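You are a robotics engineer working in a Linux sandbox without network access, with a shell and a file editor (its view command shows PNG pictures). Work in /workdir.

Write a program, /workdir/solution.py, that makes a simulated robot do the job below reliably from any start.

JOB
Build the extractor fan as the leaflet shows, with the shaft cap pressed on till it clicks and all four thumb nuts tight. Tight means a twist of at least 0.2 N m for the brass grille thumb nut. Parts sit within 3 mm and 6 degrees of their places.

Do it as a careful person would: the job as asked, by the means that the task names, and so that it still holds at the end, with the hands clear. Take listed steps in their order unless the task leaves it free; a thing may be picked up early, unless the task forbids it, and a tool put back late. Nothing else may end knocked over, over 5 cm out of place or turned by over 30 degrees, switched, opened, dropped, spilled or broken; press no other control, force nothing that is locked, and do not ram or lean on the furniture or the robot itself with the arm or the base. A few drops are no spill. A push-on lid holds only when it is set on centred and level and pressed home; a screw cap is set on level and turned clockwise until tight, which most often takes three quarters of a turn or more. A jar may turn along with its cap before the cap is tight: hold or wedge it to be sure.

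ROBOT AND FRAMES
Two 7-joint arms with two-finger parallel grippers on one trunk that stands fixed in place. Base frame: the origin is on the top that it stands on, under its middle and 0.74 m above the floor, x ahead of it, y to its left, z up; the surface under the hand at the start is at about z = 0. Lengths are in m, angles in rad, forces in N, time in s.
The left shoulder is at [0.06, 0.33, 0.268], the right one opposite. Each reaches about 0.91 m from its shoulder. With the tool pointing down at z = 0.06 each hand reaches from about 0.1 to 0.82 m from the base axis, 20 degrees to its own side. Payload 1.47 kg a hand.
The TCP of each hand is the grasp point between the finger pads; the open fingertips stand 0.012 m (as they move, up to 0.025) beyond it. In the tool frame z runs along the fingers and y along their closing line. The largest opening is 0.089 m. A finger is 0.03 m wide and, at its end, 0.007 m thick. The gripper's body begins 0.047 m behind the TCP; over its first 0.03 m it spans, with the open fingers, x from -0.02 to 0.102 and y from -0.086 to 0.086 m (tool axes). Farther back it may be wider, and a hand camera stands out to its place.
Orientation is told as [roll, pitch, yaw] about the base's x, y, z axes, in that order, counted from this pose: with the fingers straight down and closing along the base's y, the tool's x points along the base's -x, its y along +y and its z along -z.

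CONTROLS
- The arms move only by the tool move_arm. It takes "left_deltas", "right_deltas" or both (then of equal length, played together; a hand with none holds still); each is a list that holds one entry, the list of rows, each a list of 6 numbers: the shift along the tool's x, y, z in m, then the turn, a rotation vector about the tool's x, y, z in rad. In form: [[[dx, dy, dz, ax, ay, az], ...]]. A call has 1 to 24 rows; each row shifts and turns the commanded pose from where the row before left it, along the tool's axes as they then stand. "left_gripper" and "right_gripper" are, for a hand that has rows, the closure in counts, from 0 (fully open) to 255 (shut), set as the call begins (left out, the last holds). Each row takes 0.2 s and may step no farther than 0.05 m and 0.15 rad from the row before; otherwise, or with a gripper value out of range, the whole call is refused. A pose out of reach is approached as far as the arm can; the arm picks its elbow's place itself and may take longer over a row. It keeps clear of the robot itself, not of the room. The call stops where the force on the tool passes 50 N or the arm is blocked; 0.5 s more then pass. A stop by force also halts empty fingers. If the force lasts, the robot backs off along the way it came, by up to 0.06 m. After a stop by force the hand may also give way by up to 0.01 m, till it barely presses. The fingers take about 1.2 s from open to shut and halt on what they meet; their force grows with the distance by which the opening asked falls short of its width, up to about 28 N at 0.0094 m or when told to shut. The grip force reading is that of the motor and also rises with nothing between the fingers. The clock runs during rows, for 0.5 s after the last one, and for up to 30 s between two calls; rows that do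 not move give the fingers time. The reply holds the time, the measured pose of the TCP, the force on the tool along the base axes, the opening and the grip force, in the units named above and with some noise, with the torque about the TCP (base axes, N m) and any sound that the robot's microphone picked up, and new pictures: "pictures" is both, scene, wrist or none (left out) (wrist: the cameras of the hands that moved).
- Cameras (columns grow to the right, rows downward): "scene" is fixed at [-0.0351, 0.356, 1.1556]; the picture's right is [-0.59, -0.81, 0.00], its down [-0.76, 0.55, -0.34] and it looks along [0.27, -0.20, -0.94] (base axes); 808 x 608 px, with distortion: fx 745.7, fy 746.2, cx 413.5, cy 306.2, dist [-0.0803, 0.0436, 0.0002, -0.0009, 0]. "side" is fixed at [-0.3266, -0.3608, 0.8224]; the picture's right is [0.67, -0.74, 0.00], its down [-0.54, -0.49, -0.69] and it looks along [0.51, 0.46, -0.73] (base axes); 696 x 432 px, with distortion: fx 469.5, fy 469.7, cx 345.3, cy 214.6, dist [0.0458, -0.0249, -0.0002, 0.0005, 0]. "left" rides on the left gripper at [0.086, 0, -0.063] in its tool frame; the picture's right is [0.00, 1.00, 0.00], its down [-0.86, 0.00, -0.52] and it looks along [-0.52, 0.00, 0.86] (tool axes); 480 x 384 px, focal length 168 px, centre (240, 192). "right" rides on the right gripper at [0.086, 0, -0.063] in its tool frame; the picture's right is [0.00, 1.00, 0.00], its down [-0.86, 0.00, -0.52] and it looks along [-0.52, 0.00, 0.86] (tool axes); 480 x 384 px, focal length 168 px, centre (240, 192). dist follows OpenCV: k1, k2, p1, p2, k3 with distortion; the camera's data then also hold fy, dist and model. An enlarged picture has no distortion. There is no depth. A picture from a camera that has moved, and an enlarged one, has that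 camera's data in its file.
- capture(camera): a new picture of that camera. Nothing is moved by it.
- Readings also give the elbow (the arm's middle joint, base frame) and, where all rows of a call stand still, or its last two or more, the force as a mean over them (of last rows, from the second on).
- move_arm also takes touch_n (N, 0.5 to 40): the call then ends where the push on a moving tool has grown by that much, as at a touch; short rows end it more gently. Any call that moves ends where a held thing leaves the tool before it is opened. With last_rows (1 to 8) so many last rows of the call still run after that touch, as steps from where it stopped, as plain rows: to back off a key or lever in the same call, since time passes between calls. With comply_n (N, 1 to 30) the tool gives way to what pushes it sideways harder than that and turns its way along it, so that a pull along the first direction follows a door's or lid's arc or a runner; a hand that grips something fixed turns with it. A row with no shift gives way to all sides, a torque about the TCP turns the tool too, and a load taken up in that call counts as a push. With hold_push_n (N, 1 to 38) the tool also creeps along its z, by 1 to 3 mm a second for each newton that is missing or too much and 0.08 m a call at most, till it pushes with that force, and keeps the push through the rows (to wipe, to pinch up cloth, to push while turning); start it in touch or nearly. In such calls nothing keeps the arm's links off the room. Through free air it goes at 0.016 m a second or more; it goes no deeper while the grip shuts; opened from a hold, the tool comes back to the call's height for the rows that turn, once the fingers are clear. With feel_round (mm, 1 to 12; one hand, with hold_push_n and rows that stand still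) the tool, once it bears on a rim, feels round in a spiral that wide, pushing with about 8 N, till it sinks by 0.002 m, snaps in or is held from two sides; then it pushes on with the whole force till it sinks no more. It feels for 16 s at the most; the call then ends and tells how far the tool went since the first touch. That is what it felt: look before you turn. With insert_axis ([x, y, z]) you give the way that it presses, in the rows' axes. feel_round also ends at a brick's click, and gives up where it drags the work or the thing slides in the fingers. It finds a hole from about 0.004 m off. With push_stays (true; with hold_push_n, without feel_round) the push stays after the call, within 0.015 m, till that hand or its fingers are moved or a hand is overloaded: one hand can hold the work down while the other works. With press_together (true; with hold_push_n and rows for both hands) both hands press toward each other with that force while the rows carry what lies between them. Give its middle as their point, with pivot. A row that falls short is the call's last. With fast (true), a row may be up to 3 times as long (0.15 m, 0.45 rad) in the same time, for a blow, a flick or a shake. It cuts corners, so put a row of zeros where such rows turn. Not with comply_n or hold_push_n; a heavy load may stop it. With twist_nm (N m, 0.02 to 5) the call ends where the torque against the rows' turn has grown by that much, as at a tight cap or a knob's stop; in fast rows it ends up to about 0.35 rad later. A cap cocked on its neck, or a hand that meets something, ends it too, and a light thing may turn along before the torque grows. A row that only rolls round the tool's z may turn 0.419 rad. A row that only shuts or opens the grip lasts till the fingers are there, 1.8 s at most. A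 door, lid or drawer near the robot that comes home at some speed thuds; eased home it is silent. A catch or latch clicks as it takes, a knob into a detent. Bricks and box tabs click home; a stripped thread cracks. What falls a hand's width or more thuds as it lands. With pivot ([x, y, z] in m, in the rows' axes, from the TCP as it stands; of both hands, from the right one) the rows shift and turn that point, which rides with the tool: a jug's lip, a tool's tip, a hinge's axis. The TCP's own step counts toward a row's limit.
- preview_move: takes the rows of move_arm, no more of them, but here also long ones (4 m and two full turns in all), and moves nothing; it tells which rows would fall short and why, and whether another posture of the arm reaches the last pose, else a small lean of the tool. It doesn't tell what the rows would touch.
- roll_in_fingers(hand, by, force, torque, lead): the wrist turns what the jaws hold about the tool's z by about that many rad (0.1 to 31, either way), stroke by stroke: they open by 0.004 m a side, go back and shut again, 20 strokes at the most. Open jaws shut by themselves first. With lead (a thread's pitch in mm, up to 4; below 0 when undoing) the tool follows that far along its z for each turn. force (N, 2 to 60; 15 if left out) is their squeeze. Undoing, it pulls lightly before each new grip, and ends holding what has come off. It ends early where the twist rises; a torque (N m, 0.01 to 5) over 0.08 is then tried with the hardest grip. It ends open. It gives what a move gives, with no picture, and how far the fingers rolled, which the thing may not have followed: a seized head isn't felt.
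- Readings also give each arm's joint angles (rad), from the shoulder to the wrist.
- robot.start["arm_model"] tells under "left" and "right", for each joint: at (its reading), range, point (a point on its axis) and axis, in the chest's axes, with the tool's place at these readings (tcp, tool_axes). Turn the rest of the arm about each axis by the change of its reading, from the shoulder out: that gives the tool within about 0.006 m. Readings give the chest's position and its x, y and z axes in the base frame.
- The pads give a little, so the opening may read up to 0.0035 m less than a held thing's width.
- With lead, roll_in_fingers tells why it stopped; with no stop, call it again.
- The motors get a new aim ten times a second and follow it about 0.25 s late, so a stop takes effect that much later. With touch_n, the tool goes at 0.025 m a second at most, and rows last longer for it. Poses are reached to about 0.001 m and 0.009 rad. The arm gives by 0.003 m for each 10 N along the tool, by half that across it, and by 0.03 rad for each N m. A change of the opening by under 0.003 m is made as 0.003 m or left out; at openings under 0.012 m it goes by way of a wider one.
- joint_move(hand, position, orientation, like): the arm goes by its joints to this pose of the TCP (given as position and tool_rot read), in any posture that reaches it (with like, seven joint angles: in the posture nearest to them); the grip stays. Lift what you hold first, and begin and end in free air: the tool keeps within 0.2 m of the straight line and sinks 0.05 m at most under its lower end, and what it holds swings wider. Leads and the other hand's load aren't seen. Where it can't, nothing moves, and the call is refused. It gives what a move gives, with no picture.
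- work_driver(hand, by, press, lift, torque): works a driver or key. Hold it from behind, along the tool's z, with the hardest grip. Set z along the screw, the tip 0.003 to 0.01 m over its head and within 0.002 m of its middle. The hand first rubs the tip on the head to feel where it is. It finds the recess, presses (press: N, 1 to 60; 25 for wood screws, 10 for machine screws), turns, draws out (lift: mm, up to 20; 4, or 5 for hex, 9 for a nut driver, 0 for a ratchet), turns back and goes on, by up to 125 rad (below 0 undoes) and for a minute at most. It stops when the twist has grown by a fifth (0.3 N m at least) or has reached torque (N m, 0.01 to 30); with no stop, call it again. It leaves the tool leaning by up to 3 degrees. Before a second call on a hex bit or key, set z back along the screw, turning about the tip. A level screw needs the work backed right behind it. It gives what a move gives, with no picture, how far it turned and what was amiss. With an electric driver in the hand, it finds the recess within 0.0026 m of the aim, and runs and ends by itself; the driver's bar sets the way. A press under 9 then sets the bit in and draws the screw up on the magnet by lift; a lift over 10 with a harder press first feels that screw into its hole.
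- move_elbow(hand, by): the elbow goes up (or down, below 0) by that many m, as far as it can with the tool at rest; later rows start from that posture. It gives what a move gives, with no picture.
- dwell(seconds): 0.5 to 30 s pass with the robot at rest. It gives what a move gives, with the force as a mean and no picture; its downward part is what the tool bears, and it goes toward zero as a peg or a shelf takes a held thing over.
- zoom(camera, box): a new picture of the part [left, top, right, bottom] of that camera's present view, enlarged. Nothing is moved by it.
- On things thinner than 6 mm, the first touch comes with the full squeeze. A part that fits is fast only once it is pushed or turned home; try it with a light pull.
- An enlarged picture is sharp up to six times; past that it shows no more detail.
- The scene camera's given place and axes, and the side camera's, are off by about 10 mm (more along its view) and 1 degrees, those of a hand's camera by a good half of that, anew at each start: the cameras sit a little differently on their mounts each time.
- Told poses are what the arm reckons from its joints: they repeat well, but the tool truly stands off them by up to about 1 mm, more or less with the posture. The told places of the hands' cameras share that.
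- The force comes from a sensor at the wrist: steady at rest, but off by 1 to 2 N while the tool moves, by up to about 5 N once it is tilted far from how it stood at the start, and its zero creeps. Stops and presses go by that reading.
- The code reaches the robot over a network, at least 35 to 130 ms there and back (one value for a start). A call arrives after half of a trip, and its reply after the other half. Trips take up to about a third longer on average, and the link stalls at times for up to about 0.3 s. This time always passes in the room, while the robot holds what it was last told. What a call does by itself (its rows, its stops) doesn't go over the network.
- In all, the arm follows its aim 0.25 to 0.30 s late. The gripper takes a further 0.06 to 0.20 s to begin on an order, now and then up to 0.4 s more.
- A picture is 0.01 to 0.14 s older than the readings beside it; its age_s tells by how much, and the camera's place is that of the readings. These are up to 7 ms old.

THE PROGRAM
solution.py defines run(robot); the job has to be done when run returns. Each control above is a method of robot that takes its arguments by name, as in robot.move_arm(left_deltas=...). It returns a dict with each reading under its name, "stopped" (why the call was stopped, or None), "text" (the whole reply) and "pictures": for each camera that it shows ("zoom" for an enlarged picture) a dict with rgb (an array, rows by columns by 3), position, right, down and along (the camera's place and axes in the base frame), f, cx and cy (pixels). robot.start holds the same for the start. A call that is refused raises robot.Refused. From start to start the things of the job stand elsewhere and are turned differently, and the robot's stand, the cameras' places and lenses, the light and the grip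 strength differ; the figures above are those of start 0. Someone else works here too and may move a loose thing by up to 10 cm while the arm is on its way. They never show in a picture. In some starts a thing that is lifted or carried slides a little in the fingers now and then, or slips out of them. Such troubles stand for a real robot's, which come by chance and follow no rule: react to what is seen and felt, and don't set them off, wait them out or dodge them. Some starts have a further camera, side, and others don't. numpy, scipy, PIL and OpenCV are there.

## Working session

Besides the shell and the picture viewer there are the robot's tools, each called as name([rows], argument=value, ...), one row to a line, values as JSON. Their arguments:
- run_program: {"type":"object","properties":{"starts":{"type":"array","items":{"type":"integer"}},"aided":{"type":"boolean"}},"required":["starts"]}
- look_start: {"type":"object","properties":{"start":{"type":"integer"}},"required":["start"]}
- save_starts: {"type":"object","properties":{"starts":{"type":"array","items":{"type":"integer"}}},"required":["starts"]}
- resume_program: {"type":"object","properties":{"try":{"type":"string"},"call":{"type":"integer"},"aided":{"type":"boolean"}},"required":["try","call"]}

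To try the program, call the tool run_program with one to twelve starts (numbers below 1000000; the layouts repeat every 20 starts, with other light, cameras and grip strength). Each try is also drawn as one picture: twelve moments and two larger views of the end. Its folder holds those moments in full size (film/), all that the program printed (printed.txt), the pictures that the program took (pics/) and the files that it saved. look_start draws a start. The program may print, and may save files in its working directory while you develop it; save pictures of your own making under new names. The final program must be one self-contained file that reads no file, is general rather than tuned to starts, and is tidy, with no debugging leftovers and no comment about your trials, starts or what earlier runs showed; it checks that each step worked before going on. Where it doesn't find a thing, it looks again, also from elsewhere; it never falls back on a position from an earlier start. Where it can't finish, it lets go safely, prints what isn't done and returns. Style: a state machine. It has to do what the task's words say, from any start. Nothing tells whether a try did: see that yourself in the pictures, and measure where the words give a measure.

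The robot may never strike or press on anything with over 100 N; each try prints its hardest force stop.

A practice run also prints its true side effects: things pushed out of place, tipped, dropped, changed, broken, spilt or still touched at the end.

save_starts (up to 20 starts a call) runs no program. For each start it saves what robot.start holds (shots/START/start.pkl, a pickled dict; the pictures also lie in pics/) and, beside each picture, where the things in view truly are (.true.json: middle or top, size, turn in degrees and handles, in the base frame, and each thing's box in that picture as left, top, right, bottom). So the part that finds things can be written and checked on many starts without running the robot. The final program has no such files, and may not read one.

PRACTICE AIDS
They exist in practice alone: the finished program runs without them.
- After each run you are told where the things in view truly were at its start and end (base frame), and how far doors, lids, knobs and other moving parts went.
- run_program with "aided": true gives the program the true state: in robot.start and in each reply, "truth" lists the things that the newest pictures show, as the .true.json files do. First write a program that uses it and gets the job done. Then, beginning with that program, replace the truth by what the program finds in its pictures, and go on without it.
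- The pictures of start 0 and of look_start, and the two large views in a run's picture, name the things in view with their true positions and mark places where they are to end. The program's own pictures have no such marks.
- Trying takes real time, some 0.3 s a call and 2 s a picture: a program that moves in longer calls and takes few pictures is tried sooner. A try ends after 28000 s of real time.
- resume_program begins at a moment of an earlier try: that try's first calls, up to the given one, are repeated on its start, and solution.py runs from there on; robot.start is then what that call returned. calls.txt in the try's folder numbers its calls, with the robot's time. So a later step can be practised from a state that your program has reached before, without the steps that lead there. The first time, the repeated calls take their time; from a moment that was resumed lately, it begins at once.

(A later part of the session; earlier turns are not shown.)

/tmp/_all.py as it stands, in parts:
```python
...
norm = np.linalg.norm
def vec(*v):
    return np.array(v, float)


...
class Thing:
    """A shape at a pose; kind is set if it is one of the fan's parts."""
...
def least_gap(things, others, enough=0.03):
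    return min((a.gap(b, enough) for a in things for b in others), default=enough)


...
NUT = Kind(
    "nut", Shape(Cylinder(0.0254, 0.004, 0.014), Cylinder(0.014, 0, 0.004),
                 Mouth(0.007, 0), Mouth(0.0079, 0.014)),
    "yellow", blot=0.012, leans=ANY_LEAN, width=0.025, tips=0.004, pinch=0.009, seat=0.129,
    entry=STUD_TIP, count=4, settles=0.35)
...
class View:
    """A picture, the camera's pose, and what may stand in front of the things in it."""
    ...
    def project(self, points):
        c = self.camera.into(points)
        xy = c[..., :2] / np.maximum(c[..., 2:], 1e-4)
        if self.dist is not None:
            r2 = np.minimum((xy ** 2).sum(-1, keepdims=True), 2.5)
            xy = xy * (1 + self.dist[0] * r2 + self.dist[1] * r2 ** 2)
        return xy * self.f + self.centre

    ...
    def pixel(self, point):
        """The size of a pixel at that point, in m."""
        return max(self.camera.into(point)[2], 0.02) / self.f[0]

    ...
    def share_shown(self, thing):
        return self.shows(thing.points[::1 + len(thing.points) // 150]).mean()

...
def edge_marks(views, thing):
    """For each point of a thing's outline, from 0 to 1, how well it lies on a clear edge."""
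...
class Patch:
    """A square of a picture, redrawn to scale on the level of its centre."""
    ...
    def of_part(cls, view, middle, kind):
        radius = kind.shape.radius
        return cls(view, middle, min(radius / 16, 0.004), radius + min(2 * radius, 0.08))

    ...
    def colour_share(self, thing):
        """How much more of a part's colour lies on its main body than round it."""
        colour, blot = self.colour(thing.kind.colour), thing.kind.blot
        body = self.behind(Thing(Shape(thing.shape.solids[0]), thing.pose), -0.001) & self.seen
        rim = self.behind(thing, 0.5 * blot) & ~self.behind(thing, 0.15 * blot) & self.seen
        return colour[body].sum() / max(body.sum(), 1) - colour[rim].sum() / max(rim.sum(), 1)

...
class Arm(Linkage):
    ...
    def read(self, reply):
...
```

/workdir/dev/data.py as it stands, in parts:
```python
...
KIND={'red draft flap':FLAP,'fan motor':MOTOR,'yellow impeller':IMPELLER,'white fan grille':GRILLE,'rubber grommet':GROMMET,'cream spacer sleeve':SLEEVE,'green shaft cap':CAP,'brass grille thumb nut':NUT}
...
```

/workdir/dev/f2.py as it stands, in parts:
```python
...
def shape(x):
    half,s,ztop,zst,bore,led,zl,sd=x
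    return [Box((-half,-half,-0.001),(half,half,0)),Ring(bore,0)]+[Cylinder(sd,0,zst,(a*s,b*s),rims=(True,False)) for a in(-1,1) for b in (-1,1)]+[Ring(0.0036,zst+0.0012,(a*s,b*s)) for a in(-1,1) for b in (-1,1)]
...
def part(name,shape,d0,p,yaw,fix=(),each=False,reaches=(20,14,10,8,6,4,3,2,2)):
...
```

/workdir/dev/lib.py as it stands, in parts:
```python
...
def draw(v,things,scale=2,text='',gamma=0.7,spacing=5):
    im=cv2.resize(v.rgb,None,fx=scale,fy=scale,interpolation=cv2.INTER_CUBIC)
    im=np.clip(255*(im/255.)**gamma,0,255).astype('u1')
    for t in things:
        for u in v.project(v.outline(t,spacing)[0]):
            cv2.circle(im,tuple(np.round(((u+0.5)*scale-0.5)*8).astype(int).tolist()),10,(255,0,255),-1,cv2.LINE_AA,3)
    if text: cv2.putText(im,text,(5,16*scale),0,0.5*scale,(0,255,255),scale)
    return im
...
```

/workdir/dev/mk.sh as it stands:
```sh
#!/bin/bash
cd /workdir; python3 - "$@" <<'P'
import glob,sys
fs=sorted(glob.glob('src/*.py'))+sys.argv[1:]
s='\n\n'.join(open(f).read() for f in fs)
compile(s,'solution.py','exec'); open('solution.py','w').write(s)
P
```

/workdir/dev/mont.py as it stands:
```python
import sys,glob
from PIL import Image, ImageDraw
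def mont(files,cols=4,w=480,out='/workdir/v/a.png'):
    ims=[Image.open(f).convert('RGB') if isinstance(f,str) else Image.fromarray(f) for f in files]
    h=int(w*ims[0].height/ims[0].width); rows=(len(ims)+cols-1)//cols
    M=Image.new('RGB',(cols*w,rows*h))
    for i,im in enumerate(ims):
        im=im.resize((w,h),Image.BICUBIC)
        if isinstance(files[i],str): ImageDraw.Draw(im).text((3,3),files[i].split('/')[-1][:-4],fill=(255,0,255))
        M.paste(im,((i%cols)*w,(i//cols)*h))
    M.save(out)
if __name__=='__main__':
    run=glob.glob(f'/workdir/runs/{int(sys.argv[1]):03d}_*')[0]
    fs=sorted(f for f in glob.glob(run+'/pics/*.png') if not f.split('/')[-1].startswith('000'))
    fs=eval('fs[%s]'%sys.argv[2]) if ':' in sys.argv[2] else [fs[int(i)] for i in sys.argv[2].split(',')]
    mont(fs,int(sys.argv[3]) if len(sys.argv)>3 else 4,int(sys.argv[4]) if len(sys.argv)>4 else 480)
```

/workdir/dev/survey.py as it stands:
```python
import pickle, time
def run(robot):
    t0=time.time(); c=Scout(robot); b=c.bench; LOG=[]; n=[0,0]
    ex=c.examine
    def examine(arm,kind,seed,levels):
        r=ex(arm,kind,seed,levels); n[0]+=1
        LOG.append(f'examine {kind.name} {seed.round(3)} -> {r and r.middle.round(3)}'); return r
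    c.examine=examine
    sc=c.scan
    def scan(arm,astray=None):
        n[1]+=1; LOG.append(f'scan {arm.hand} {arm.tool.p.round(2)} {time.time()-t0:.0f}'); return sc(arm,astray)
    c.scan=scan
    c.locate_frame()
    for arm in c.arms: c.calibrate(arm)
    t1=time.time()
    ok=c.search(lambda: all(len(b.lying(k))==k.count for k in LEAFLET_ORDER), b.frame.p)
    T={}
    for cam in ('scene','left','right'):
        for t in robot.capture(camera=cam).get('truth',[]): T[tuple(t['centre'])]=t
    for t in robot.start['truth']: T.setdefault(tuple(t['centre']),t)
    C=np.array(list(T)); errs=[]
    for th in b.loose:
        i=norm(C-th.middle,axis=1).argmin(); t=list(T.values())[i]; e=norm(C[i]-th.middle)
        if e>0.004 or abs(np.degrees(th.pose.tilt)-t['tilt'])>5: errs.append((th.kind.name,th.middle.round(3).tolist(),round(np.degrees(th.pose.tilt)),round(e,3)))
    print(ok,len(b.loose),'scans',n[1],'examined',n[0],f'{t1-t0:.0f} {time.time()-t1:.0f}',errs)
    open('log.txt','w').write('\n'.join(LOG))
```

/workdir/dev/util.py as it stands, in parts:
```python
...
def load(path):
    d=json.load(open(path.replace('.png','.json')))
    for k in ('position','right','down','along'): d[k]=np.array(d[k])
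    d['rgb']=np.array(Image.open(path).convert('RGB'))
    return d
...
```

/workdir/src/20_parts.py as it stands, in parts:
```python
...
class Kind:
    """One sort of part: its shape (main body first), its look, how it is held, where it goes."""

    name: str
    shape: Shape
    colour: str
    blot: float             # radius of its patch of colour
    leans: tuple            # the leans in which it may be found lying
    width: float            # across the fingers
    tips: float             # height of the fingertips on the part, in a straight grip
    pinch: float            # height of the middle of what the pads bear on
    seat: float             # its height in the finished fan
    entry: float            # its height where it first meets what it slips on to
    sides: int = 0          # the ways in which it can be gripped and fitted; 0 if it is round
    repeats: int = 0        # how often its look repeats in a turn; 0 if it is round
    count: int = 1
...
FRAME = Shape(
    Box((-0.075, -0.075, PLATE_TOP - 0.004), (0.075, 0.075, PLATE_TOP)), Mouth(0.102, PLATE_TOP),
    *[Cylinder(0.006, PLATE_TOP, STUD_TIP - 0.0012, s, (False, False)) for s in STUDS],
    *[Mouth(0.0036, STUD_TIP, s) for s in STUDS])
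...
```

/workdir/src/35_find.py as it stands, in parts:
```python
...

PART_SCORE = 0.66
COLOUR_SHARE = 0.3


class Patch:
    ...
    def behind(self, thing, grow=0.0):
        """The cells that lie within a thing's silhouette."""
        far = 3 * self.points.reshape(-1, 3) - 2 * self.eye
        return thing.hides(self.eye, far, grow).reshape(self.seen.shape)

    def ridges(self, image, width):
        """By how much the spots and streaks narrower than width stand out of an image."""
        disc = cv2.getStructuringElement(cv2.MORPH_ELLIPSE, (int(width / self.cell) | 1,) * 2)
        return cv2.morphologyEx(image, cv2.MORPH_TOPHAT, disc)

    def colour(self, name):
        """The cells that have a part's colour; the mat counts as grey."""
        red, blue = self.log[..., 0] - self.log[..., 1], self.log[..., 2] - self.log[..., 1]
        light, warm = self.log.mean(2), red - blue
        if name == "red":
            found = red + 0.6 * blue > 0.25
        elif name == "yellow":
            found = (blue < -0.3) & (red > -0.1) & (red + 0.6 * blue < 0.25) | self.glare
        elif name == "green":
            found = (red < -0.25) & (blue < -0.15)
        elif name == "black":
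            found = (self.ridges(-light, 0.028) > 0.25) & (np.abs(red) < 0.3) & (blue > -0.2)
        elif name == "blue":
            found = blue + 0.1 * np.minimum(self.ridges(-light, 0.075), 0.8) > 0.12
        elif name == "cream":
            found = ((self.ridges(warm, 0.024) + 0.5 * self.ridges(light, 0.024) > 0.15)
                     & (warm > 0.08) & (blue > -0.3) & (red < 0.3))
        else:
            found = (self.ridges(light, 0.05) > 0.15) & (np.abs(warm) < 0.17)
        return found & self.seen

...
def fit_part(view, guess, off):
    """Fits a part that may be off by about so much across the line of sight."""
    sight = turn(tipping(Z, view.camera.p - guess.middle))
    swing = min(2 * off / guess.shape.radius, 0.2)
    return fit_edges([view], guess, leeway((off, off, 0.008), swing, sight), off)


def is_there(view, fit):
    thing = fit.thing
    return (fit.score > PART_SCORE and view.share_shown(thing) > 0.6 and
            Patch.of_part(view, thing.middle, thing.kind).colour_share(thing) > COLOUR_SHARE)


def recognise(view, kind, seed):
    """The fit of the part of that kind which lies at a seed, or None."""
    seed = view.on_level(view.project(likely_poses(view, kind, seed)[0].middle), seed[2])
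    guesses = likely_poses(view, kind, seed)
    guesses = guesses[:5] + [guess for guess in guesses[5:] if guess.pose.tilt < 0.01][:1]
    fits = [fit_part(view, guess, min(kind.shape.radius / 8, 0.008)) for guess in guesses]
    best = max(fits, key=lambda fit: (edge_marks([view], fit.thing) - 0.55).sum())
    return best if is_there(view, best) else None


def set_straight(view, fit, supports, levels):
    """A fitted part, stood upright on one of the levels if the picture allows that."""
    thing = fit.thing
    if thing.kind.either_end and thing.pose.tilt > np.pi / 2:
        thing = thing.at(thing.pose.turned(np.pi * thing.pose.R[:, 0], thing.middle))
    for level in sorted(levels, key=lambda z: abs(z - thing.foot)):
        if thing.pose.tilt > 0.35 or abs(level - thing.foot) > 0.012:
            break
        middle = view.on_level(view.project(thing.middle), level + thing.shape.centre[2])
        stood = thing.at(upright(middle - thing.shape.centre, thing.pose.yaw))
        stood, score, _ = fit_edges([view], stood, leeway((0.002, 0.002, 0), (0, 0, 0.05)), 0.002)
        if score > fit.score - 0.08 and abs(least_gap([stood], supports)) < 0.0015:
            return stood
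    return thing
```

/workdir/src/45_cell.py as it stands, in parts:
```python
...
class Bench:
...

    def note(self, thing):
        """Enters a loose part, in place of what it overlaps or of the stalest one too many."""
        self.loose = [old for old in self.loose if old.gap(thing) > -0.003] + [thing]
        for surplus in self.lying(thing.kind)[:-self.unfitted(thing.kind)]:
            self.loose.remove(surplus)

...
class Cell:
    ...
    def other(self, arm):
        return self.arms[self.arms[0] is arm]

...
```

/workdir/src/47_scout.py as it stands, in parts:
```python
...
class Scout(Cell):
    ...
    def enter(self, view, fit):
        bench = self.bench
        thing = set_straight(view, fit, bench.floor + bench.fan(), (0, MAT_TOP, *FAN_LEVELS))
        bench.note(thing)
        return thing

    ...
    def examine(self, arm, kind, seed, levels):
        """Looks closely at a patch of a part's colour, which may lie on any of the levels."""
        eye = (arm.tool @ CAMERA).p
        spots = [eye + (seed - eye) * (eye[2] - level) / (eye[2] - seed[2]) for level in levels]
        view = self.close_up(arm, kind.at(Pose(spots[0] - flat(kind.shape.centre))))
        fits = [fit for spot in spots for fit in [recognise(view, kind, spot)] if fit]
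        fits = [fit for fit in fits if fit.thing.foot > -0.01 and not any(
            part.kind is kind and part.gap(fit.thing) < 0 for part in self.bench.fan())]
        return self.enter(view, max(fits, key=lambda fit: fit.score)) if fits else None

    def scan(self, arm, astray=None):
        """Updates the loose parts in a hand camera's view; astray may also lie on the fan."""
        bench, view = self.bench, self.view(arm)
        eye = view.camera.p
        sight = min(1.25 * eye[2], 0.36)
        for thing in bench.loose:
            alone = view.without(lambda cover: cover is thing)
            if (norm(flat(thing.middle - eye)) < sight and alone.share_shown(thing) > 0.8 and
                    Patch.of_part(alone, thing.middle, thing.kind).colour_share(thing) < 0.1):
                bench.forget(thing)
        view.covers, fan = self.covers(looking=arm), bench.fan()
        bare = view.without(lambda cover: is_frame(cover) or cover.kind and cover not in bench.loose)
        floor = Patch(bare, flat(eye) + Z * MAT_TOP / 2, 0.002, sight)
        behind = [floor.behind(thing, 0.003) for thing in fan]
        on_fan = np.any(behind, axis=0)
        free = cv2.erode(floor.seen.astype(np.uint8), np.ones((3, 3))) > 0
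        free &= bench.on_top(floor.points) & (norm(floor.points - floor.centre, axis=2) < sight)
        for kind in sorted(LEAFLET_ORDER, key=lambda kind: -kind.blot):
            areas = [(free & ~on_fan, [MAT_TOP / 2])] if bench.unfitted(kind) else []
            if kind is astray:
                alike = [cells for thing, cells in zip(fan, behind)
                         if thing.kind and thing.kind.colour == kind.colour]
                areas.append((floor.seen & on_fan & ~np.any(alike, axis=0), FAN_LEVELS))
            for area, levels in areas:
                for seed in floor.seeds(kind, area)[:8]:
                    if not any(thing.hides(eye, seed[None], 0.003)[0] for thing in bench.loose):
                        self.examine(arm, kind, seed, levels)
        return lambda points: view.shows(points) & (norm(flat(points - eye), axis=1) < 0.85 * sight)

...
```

View /workdir/v/a.png

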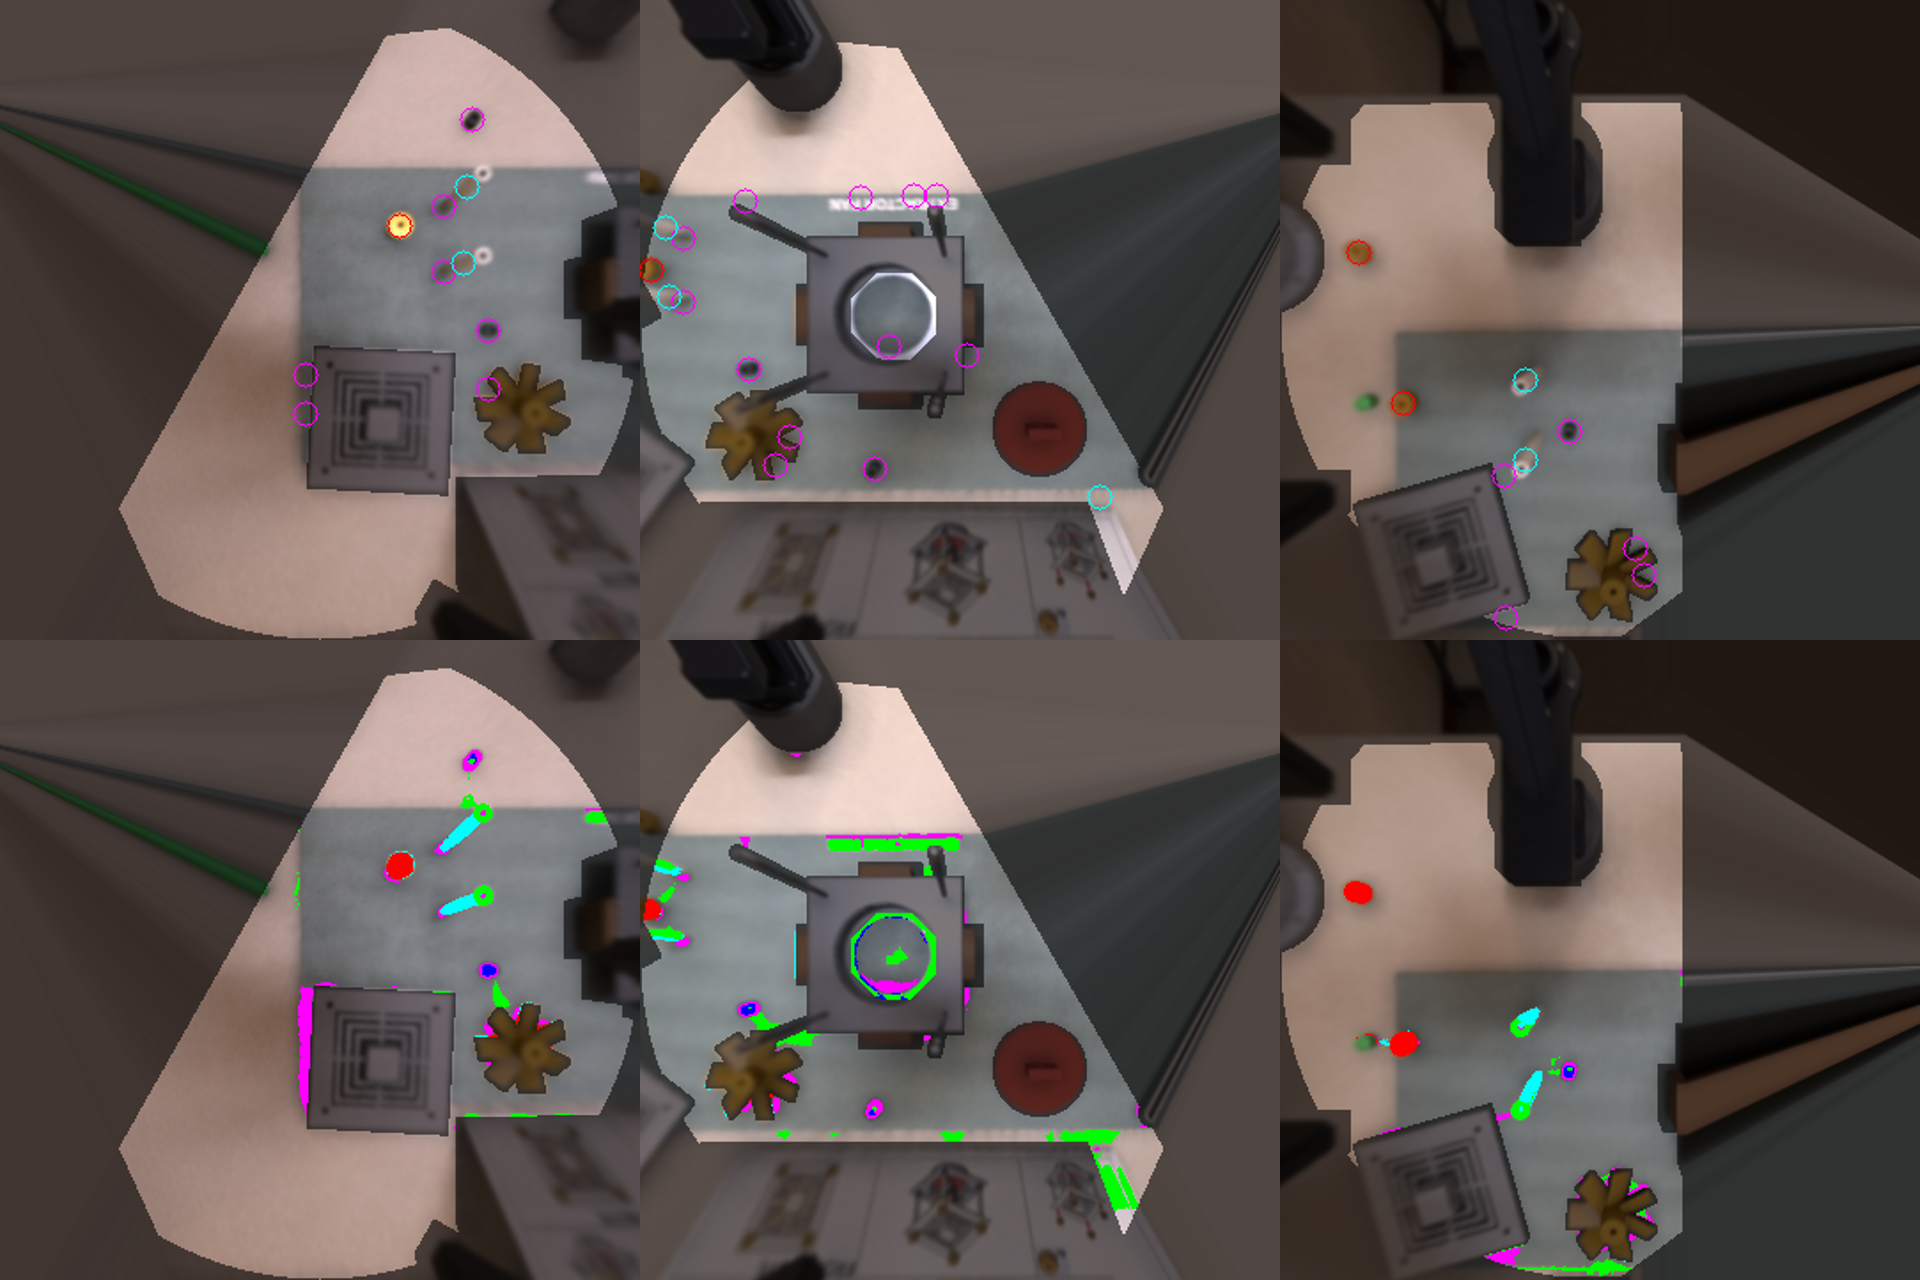

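```bash
cd /workdir && df -h . | tail -1; du -sh runs; cat > dev/hook.py <<'P'
# ---- dev hook: records calls of chosen functions for offline replay, and logs to a file
import pickle, time, sys, io, traceback
np.set_printoptions(precision=4,suppress=True,linewidth=200)
_G=globals(); _T0=time.time(); _LOG=open('log.txt','w'); _REC=open('rec.pkl','wb')
def L(*a): print(f'{time.time()-_T0:5.0f}',*a,file=_LOG,flush=True)
class _P(pickle.Pickler):
    def persistent_id(s,o):
        if isinstance(o,(Shape,Kind)):
            for k,v in _G.items():
                if v is o: return ('g',k)
                if isinstance(v,Kind) and v.shape is o: return ('s',k)
        if isinstance(o,View):
            d={k:v for k,v in o.__dict__.items() if k not in('rgb','tone')}
            d['gains']=(cv2.GaussianBlur(o.rgb.astype('f4'),(0,0),0.8).sum((0,1))/o.tone.sum((0,1)))**-1
            return ('v',cv2.imencode('.jpg',o.rgb,[cv2.IMWRITE_JPEG_QUALITY,97,cv2.IMWRITE_JPEG_SAMPLING_FACTOR,cv2.IMWRITE_JPEG_SAMPLING_FACTOR_444])[1],d)
        if isinstance(o,tuple) and hasattr(o,'_fields'): return ('n',type(o).__name__,tuple(o))
        if isinstance(o,(Shape,Thing,Pose,Cylinder,Box,Dome,Mouth,Balls)):
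            return ('o',type(o).__name__,{k:v for k,v in o.__dict__.items() if not(k=='points' and isinstance(o,Thing))})
def rec(*o): _P(_REC).dump(o); _REC.flush()
def short(o):
    if isinstance(o,Thing): return f'{o.kind.name if o.kind else "thing"}{o.pose.p.round(4)} t{o.pose.tilt:.2f} y{o.pose.yaw:.2f}'
    if isinstance(o,Fit): return f'{short(o.thing)} s{o.score:.2f}'
    if isinstance(o,Kind): return o.name
    if isinstance(o,Arm): return o.hand
    if isinstance(o,Pose): return f'P{o.p.round(4)}'
    if isinstance(o,View): return 'v'
    if isinstance(o,(list,tuple)) and len(o)<5: return '('+', '.join(map(short,o))+')'
    if isinstance(o,(float,np.floating)): return f'{o:.4f}'
    return str(o)[:60].replace('\n',' ')
def spy(owner,name,keep=False):
    f=_G[name] if owner is None else getattr(owner,name)
    def g(*a,**k):
        r=f(*a,**k); b=a if owner is None or owner is Arm else a[1:]
        L(' ',name,*map(short,b),'->',short(r))
        if keep: rec(name,b,r)
        return r
    _G.__setitem__(name,g) if owner is None else setattr(owner,name,g)
P
cat >> dev/lib.py <<'P'
class _U(pickle.Unpickler):
    def persistent_load(s,p):
        G=globals()
        if p[0]=='g': return G[p[1]]
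        if p[0]=='s': return G[p[1]].shape
        if p[0]=='n': return G[p[1]](*p[2])
        if p[0]=='v':
            v=View.__new__(View); v.__dict__.update(p[2]); v.rgb=cv2.imdecode(p[1],1); v.tone=cv2.GaussianBlur((v.rgb*v.gains).astype('f4'),(0,0),0.8); return v
        o=G[p[1]].__new__(G[p[1]]); o.__dict__.update(p[2]); return o
def records(pattern,name=None):
    for p in sorted(glob.glob(f'/workdir/runs/{pattern}/rec.pkl')):
        f=open(p,'rb')
        while True:
            try: r=_U(f).load()
            except (EOFError,pickle.UnpicklingError): break
            if name is None or r[0]==name: yield (p.split('/')[-2],*r)
P
python3 - <<'P'
s=open('src/35_find.py').read()
s=s.replace('''            found = (self.ridges(-light, 0.028) > 0.25) & (np.abs(red) < 0.3) & (blue > -0.2)''','''            dim = np.minimum(light, np.percentile(light[self.seen], 35) if self.seen.any() else 0)
            found = (self.ridges(-dim, 0.028) > 0.22) & (np.abs(red) < 0.2) & (blue > -0.1)''')
s=s.replace('''            found = (self.ridges(light, 0.05) > 0.15) & (np.abs(warm) < 0.17)''','''            found = (self.ridges(light, 0.05) > 0.15) & (np.abs(warm) < 0.17)''')
open('src/35_find.py','w').write(s)
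s=open('src/47_scout.py').read()
a=s.index('        fits = [fit for fit in fits if fit.thing.foot'); b=s.index('    def scan')
s=s[:a]+'''        fits = [fit for fit in fits if self.bench.can_hold(fit.thing)]
        return self.enter(view, max(fits, key=lambda fit: fit.score)) if fits else None

'''+s[b:]
open('src/47_scout.py','w').write(s)
s=open('src/45_cell.py').read()
s=s.replace('''    def note(self, thing):''','''    def can_hold(self, thing):
        """Whether a loose part could be there: resting on something, and inside no other."""
        fan, blot = self.fan(), thing.kind.blot
        others = [part for part in fan if part.kind is thing.kind]
        others += [part for part in self.loose if part.kind.blot > blot]
        return (thing.foot > -0.008 and least_gap([thing], others) > -0.002
                and least_gap([thing], self.floor + fan + others) < 0.006)

    def note(self, thing):''')
open('src/45_cell.py','w').write(s)
s=open('dev/survey.py').read()
s=s.replace("import pickle, time\n","spy(None,'recognise',True)\n").replace("    open('log.txt','w').write('\\n'.join(LOG))\n","").replace("LOG.append(","L(").replace("    T={}\n","    T={}\n").replace("    C=np.array","    rec('truth',list(T.values()),b.loose)\n    C=np.array").replace("round(e,3)","float(round(e,3))")
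open('dev/survey.py','w').write(s)
P
dev/mk.sh dev/hook.py dev/survey.py
```

```text
/dev/vda        252G  2.5G   79G   4% /
974M	runs
```

run_program(starts=[44,48,49,51], aided=true)

```text
start 44: the program ran to its end; ended at 116 s after 138 calls; force stops 0; side effects: none; picture: runs/016_start44/film.png
truly, at the start (base frame, m): red draft flap middle [0.455, 0.22, 0.02], turned -90.0 degrees; fan motor middle [0.477, 0.437, 0.047], turned -35.0 degrees; yellow impeller middle [0.46, -0.09, 0.022], turned -90.0 degrees; white fan grille middle [0.474, -0.243, 0.019], turned -93.0 degrees; rubber grommet middle [0.379, 0.22, 0.015], turned -11.0 degrees; cream spacer sleeve middle [0.31, 0.29, 0.045], turned -90.0 degrees; rubber grommet middle [0.09, 0.171, 0.006], turned -76.0 degrees; cream spacer sleeve middle [0.24, 0.29, 0.045], turned -90.0 degrees; rubber grommet middle [0.376, -0.125, 0.015], turned -157.0 degrees; cream spacer sleeve middle [0.31, -0.17, 0.045], turned -90.0 degrees; rubber grommet middle [0.141, -0.138, 0.006], turned -122.0 degrees; cream spacer sleeve middle [0.24, -0.17, 0.045], turned -90.0 degrees; green shaft cap middle [0.284, -0.373, 0.009], turned 5.0 degrees; brass grille thumb nut middle [0.31, 0.328, 0.016], turned -74.0 degrees; brass grille thumb nut middle [0.215, 0.399, 0.016], turned 96.0 degrees; brass grille thumb nut middle [0.268, -0.39, 0.007], turned -122.0 degrees
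truly, at the end (base frame, m): red draft flap middle [0.455, 0.22, 0.02], turned -90.0 degrees; fan motor middle [0.477, 0.437, 0.047], turned -35.0 degrees; yellow impeller middle [0.46, -0.09, 0.022], turned -90.0 degrees; white fan grille middle [0.474, -0.243, 0.019], turned -93.0 degrees; rubber grommet middle [0.379, 0.22, 0.015], turned -11.0 degrees; cream spacer sleeve middle [0.31, 0.29, 0.045], turned -90.0 degrees; rubber grommet middle [0.09, 0.171, 0.006], turned -76.0 degrees; cream spacer sleeve middle [0.24, 0.29, 0.045], turned -90.0 degrees; rubber grommet middle [0.376, -0.125, 0.015], turned -157.0 degrees; cream spacer sleeve middle [0.31, -0.17, 0.045], turned -90.0 degrees; rubber grommet middle [0.141, -0.138, 0.006], turned -122.0 degrees; cream spacer sleeve middle [0.24, -0.17, 0.045], turned -90.0 degrees; green shaft cap middle [0.284, -0.373, 0.009], turned 5.0 degrees; brass grille thumb nut middle [0.31, 0.328, 0.016], turned -74.0 degrees; brass grille thumb nut middle [0.215, 0.399, 0.016], turned 96.0 degrees; brass grille thumb nut middle [0.268, -0.39, 0.007], turned -122.0 degrees
True 17 scans 12 examined 81 48 118 [('nut', [0.265, -0.226, 0.016], 0, 0.068), ('nut', [0.308, 0.33, 0.014], 90, 0.004), ('grommet', [0.324, 0.098, 0.013], 54, 0.134), ('cap', [0.29, -0.376, 0.015], 10, 0.009)]

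start 48: the program ran to its end; ended at 132 s after 146 calls; force stops 0; side effects: none; picture: runs/016_start48/film.png
truly, at the start (base frame, m): red draft flap middle [0.405, 0.27, 0.02], turned -90.0 degrees; fan motor middle [0.421, 0.461, 0.047], turned -25.0 degrees; yellow impeller middle [0.41, -0.04, 0.022], turned -90.0 degrees; white fan grille middle [0.456, -0.22, 0.019], turned 142.0 degrees; rubber grommet middle [0.448, 0.088, 0.015], turned -144.0 degrees; cream spacer sleeve middle [0.26, 0.34, 0.045], turned -90.0 degrees; rubber grommet middle [0.11, 0.215, 0.006], turned 54.0 degrees; cream spacer sleeve middle [0.19, 0.34, 0.045], turned -90.0 degrees; rubber grommet middle [0.338, -0.047, 0.015], turned -87.0 degrees; cream spacer sleeve middle [0.26, -0.12, 0.045], turned -90.0 degrees; rubber grommet middle [0.136, 0.252, 0.009], turned -95.0 degrees; cream spacer sleeve middle [0.19, -0.12, 0.045], turned -90.0 degrees; green shaft cap middle [0.267, -0.317, 0.008], turned 11.0 degrees; brass grille thumb nut middle [0.179, 0.477, 0.016], turned -97.0 degrees; brass grille thumb nut middle [0.105, 0.456, 0.007], turned 110.0 degrees; brass grille thumb nut middle [0.229, -0.155, 0.016], turned 85.0 degrees
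truly, at the end (base frame, m): red draft flap middle [0.405, 0.27, 0.02], turned -90.0 degrees; fan motor middle [0.421, 0.461, 0.047], turned -25.0 degrees; yellow impeller middle [0.41, -0.04, 0.022], turned -90.0 degrees; white fan grille middle [0.456, -0.22, 0.019], turned 142.0 degrees; rubber grommet middle [0.448, 0.088, 0.015], turned -144.0 degrees; cream spacer sleeve middle [0.26, 0.34, 0.045], turned -90.0 degrees; rubber grommet middle [0.11, 0.215, 0.006], turned 54.0 degrees; cream spacer sleeve middle [0.19, 0.34, 0.045], turned -90.0 degrees; rubber grommet middle [0.338, -0.047, 0.015], turned -87.0 degrees; cream spacer sleeve middle [0.26, -0.12, 0.045], turned -90.0 degrees; rubber grommet middle [0.136, 0.252, 0.009], turned -95.0 degrees; cream spacer sleeve middle [0.19, -0.12, 0.045], turned -90.0 degrees; green shaft cap middle [0.267, -0.317, 0.008], turned 11.0 degrees; brass grille thumb nut middle [0.179, 0.477, 0.016], turned -97.0 degrees; brass grille thumb nut middle [0.105, 0.456, 0.007], turned 110.0 degrees; brass grille thumb nut middle [0.229, -0.155, 0.016], turned 85.0 degrees
True 17 scans 11 examined 90 49 133 [('grommet', [0.135, 0.253, 0.007], 81, 0.002), ('nut', [0.131, -0.167, 0.007], 0, 0.085)]

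start 49: the program ran to its end; ended at 166 s after 191 calls; force stops 0; side effects: none; picture: runs/016_start49/film.png
truly, at the start (base frame, m): red draft flap middle [0.377, 0.33, 0.02], turned -176.0 degrees; fan motor middle [0.391, 0.47, 0.047], turned 97.0 degrees; yellow impeller middle [0.41, -0.04, 0.022], turned -90.0 degrees; white fan grille middle [0.415, -0.229, 0.019], turned 123.0 degrees; rubber grommet middle [0.464, 0.172, 0.015], turned 177.0 degrees; cream spacer sleeve middle [0.26, 0.34, 0.045], turned -90.0 degrees; rubber grommet middle [0.227, 0.26, 0.015], turned 18.0 degrees; cream spacer sleeve middle [0.19, 0.34, 0.045], turned -90.0 degrees; rubber grommet middle [0.435, 0.057, 0.015], turned 100.0 degrees; cream spacer sleeve middle [0.26, -0.12, 0.045], turned -90.0 degrees; rubber grommet middle [0.1, -0.069, 0.006], turned 27.0 degrees; cream spacer sleeve middle [0.19, -0.12, 0.045], turned -90.0 degrees; green shaft cap middle [0.244, -0.37, 0.008], turned 173.0 degrees; brass grille thumb nut middle [0.199, 0.468, 0.016], turned 107.0 degrees; brass grille thumb nut middle [0.254, 0.435, 0.016], turned 87.0 degrees; brass grille thumb nut middle [0.249, -0.289, 0.012], turned 22.0 degrees
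truly, at the end (base frame, m): red draft flap middle [0.377, 0.33, 0.02], turned -176.0 degrees; fan motor middle [0.391, 0.47, 0.047], turned 97.0 degrees; yellow impeller middle [0.41, -0.04, 0.022], turned -90.0 degrees; white fan grille middle [0.415, -0.229, 0.019], turned 123.0 degrees; rubber grommet middle [0.464, 0.172, 0.015], turned 177.0 degrees; cream spacer sleeve middle [0.26, 0.34, 0.045], turned -90.0 degrees; rubber grommet middle [0.227, 0.26, 0.015], turned 18.0 degrees; cream spacer sleeve middle [0.19, 0.34, 0.045], turned -90.0 degrees; rubber grommet middle [0.435, 0.057, 0.015], turned 100.0 degrees; cream spacer sleeve middle [0.26, -0.12, 0.045], turned -90.0 degrees; rubber grommet middle [0.1, -0.069, 0.006], turned 27.0 degrees; cream spacer sleeve middle [0.19, -0.12, 0.045], turned -90.0 degrees; green shaft cap middle [0.244, -0.37, 0.008], turned 173.0 degrees; brass grille thumb nut middle [0.199, 0.468, 0.016], turned 107.0 degrees; brass grille thumb nut middle [0.254, 0.435, 0.016], turned 87.0 degrees; brass grille thumb nut middle [0.249, -0.289, 0.012], turned 22.0 degrees
True 17 scans 16 examined 125 50 170 [('grommet', [0.233, 0.107, 0.014], 58, 0.153), ('nut', [0.057, -0.225, 0.007], 0, 0.162)]

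start 51: the program ran to its end; ended at 122 s after 150 calls; force stops 0; side effects: none; picture: runs/016_start51/film.png
truly, at the start (base frame, m): red draft flap middle [0.405, 0.17, 0.02], turned -90.0 degrees; fan motor middle [0.446, 0.318, 0.047], turned 180.0 degrees; yellow impeller middle [0.41, -0.14, 0.022], turned -90.0 degrees; white fan grille middle [0.42, -0.346, 0.019], turned 105.0 degrees; rubber grommet middle [0.334, 0.158, 0.015], turned -164.0 degrees; cream spacer sleeve middle [0.26, 0.24, 0.045], turned -90.0 degrees; rubber grommet middle [0.055, 0.16, 0.006], turned -172.0 degrees; cream spacer sleeve middle [0.19, 0.24, 0.045], turned -90.0 degrees; rubber grommet middle [0.304, -0.201, 0.015], turned 123.0 degrees; cream spacer sleeve middle [0.26, -0.22, 0.045], turned -90.0 degrees; rubber grommet middle [0.232, -0.125, 0.015], turned -47.0 degrees; cream spacer sleeve middle [0.19, -0.22, 0.045], turned -90.0 degrees; green shaft cap middle [0.267, -0.393, 0.008], turned 173.0 degrees; brass grille thumb nut middle [0.196, 0.408, 0.011], turned 62.0 degrees; brass grille thumb nut middle [0.101, 0.239, 0.007], turned 93.0 degrees; brass grille thumb nut middle [0.255, -0.338, 0.016], turned -10.0 degrees
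truly, at the end (base frame, m): red draft flap middle [0.405, 0.17, 0.02], turned -90.0 degrees; fan motor middle [0.446, 0.318, 0.047], turned 180.0 degrees; yellow impeller middle [0.41, -0.14, 0.022], turned -90.0 degrees; white fan grille middle [0.42, -0.346, 0.019], turned 105.0 degrees; rubber grommet middle [0.334, 0.158, 0.015], turned -164.0 degrees; cream spacer sleeve middle [0.26, 0.24, 0.045], turned -90.0 degrees; rubber grommet middle [0.055, 0.16, 0.006], turned -172.0 degrees; cream spacer sleeve middle [0.19, 0.24, 0.045], turned -90.0 degrees; rubber grommet middle [0.304, -0.201, 0.015], turned 123.0 degrees; cream spacer sleeve middle [0.26, -0.22, 0.045], turned -90.0 degrees; rubber grommet middle [0.232, -0.125, 0.015], turned -47.0 degrees; cream spacer sleeve middle [0.19, -0.22, 0.045], turned -90.0 degrees; green shaft cap middle [0.267, -0.393, 0.008], turned 173.0 degrees; brass grille thumb nut middle [0.196, 0.408, 0.011], turned 62.0 degrees; brass grille thumb nut middle [0.101, 0.239, 0.007], turned 93.0 degrees; brass grille thumb nut middle [0.255, -0.338, 0.016], turned -10.0 degrees
True 17 scans 13 examined 96 40 138 [('nut', [0.164, -0.379, 0.016], 0, 0.1)]
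```

```bash
cd /workdir && cat > /tmp/t8.py <<'P'
exec(open('/workdir/dev/lib.py').read()); exec(open('/workdir/dev/data.py').read())
from collections import defaultdict
TR={r[0]:r[2] for r in records('016*','truth')}
S=defaultdict(list); ims=[]; miss=defaultdict(int)
for run,_,(v,k,seed),f in records('016*','recognise'):
    T=[t for t in TR[run] if KIND[t['name']] is k]
    if f is None:
        near=[t for t in T if norm(v.project(vec(*t['centre']))-v.project(seed))*v.pixel(seed)<k.shape.radius*1.2]
        miss[k.name,bool(near)]+=1
        if near: ims.append(draw(v,[],1,f'{run[-2:]} miss {k.name}'))
        continue
    d=[norm(f.thing.middle-t['centre']) for t in T]; t=T[int(np.argmin(d))]
    tl=np.degrees(f.thing.pose.tilt); tl=min(tl,180-tl) if k.either_end else tl
    good=min(d)<0.012; cs=Patch.of_part(v,f.thing.middle,k).colour_share(f.thing)
    if k is NUT and min(d)>0.05: continue
    S[k.name,good].append((f.score,cs,v.share_shown(f.thing)))
    if good and abs(tl-t['tilt'])>20: ims.append(draw(v,[f.thing],1,f'{run[-2:]} {f.score:.2f} {tl:.0f}/{t["tilt"]} sh{v.share_shown(f.thing):.2f}'))
    if not good and f.score>0.76: ims.append(draw(v,[f.thing],1,f'{run[-2:]} false {f.score:.2f} {cs:.2f}'))
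for k,a in sorted(S.items()): a=np.array(a); print(k,len(a),'score',np.percentile(a[:,0],[0,10,50,90,100]).round(2),'col',np.percentile(a[:,1],[0,10,50,90,100]).round(2))
print(dict(miss),len(ims)); mont(ims[:30],6,320)
P
python3 /tmp/t8.py
```

```text
('cap', np.True_) 4 score [0.68 0.73 0.9  0.95 0.95] col [0.86 0.89 0.98 1.   1.  ]
('flap', np.True_) 4 score [0.79 0.79 0.81 0.83 0.84] col [1. 1. 1. 1. 1.]
('grille', np.True_) 4 score [0.75 0.76 0.84 0.93 0.95] col [0.73 0.77 0.85 0.86 0.86]
('grommet', np.False_) 8 score [0.66 0.66 0.71 0.78 0.78] col [0.3  0.31 0.36 0.43 0.44]
('grommet', np.True_) 25 score [0.73 0.92 0.95 0.95 0.97] col [0.62 0.87 0.98 0.99 1.  ]
('impeller', np.True_) 4 score [0.86 0.86 0.88 0.9  0.9 ] col [1. 1. 1. 1. 1.]
('motor', np.True_) 4 score [0.69 0.7  0.73 0.81 0.84] col [0.87 0.89 0.96 0.97 0.98]
('nut', np.True_) 12 score [0.74 0.86 0.89 0.94 0.94] col [0.94 0.97 0.98 1.   1.  ]
('sleeve', np.False_) 9 score [0.66 0.67 0.69 0.74 0.76] col [0.55 0.57 0.61 0.82 0.96]
('sleeve', np.True_) 19 score [0.83 0.85 0.88 0.93 0.93] col [0.46 0.82 0.95 0.98 1.  ]
{('grommet', False): 191, ('sleeve', False): 98, ('grommet', True): 1, ('grille', True): 1, ('motor', False): 1, ('sleeve', True): 2, ('nut', True): 1} 10
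```

View /workdir/v/a.png

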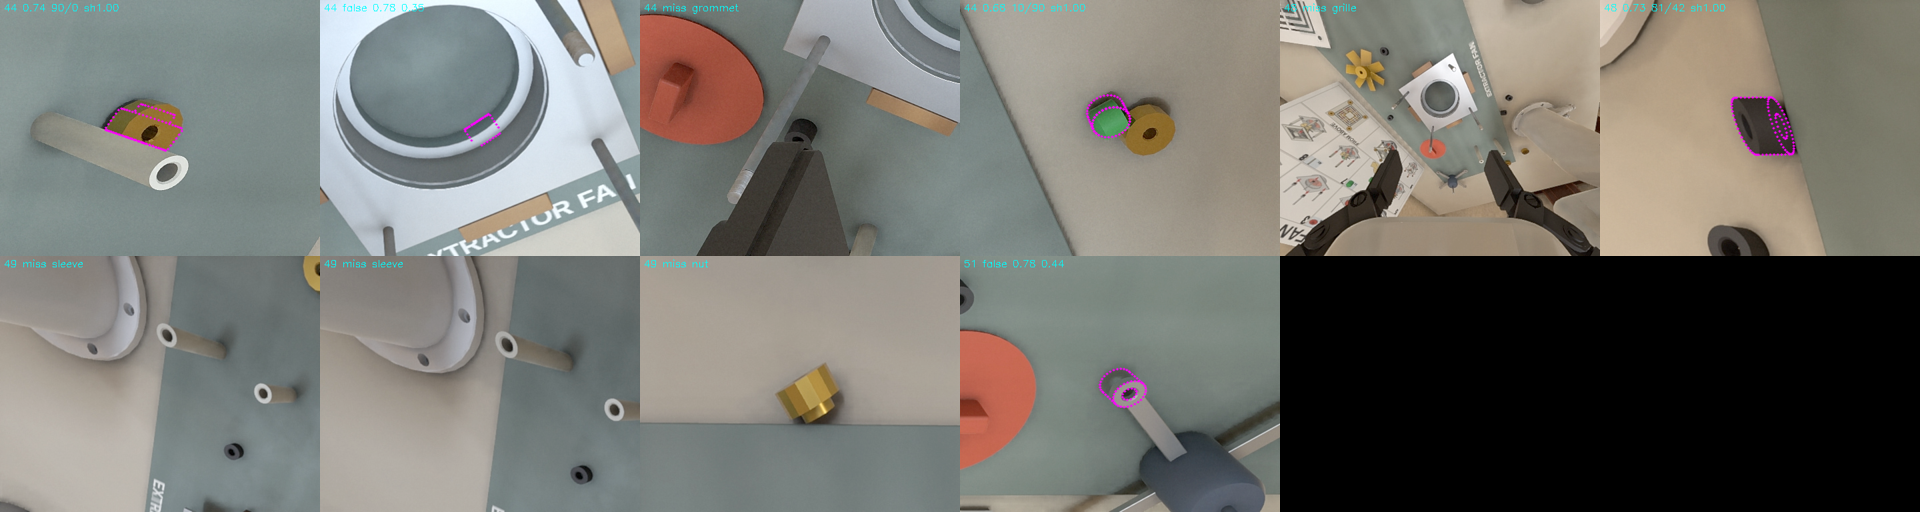

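```bash
cd /workdir && python3 - <<'P'
s=open('src/35_find.py').read()
s=s.replace('PART_SCORE = 0.66\nCOLOUR_SHARE = 0.3\n','COLOUR_SHARE = 0.42\n')
s=s.replace('fit.score > PART_SCORE and','fit.score > thing.kind.score and')
a=s.index('    guesses = guesses[:5] +'); b=s.index('def set_straight')
s=s[:a]+'''    upright_first = sorted(guesses[:3] + [g for g in guesses[3:] if g.pose.tilt < 0.01][:1],
                           key=lambda guess: guess.pose.tilt)
    fits = []
    for batch in (upright_first, guesses[3:8], guesses[8:30 if kind.shape.radius < 0.02 else 8]):
        fits += [fit_part(view, guess, min(kind.shape.radius / 7, 0.008)) for guess in batch]
        best = max(fits, key=lambda fit: (edge_marks([view], fit.thing) - 0.55).sum())
        if best.score < 0.5 or best.score > 0.88 and best.thing.pose.tilt < 0.1:
            break
    return best if is_there(view, best) else None


'''+s[b:]
s=s.replace('''    upright_first = sorted(guesses[:3] + [g for g in guesses[3:] if g.pose.tilt < 0.01][:1],
                           key=lambda guess: guess.pose.tilt)
    fits = []
    for batch in (upright_first, guesses[3:8], guesses[8:30 if kind.shape.radius < 0.02 else 8]):''','''    standing = [guess for guess in guesses[4:] if guess.pose.tilt < 0.01][:1]
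    fits = []
    for batch in (guesses[:4] + standing, guesses[4:28 if kind.shape.radius < 0.02 else 8]):''')
open('src/35_find.py','w').write(s)
s=open('src/20_parts.py').read()
s=s.replace("    leans: tuple ","    score: float            # the share of its outline that a picture must bear out\n    leans: tuple ")
for b,v in (('0.045',0.66),('0.008',0.78),('0.022',0.62),('0.038',0.7),('0.009',0.74),('0.007',0.78),('0.07',0.68),('0.012',0.75)):
    assert s.count(f'blot={b},')==1
    s=s.replace(f'blot={b},',f'blot={b}, score={v},')
open('src/20_parts.py','w').write(s)
s=open('src/47_scout.py').read()
s=s.replace('''        on_fan = np.any(behind, axis=0)
''','''        on_fan = np.any(behind, axis=0) | floor.behind(Thing(FRAME, bench.frame))
''')
open('src/47_scout.py','w').write(s)
P
sed -i "s/^    T=\[t for t in TR\[run\] if KIND.*/&\n    if k.name in('sleeve','grommet') and f is None and not [t for t in T if norm(v.project(vec(*t['centre']))-v.project(seed))*v.pixel(seed)<k.shape.radius*1.2] and np.random.rand()<0.7: continue\n    t0=time.time(); f=recognise(v,k,seed); tt[k.name].append(time.time()-t0)/; s/^S=defaultdict(list);/tt=defaultdict(list); S=defaultdict(list);/" /tmp/t8.py; echo "print({k:round(np.mean(v),2) for k,v in tt.items()})" >> /tmp/t8.py; OMP_NUM_THREADS=1 python3 /tmp/t8.py
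```

```text
('cap', np.True_) 4 score [0.85 0.86 0.9  0.95 0.95] col [0.96 0.97 1.   1.   1.  ]
('flap', np.True_) 4 score [0.79 0.8  0.81 0.83 0.84] col [1. 1. 1. 1. 1.]
('grille', np.True_) 4 score [0.75 0.76 0.84 0.93 0.95] col [0.73 0.77 0.85 0.86 0.87]
('grommet', np.False_) 1 score [0.78 0.78 0.78 0.78 0.78] col [0.43 0.43 0.43 0.43 0.43]
('grommet', np.True_) 25 score [0.8  0.92 0.95 0.95 0.97] col [0.62 0.87 0.98 0.99 1.  ]
('impeller', np.True_) 4 score [0.86 0.86 0.88 0.9  0.9 ] col [1. 1. 1. 1. 1.]
('motor', np.True_) 4 score [0.68 0.7  0.73 0.81 0.84] col [0.87 0.89 0.96 0.97 0.98]
('nut', np.True_) 11 score [0.85 0.87 0.9  0.94 0.94] col [0.94 0.97 0.99 1.   1.  ]
('sleeve', np.True_) 19 score [0.83 0.84 0.88 0.92 0.93] col [0.46 0.82 0.95 0.98 1.  ]
{('nut', True): 2, ('grommet', False): 56, ('sleeve', False): 46, ('grommet', True): 1, ('grille', True): 1, ('motor', False): 1, ('sleeve', True): 2} 7
{'flap': np.float64(0.48), 'impeller': np.float64(0.6), 'nut': np.float64(0.48), 'grommet': np.float64(0.59), 'sleeve': np.float64(0.26), 'grille': np.float64(0.31), 'motor': np.float64(1.52), 'cap': np.float64(0.5)}
```

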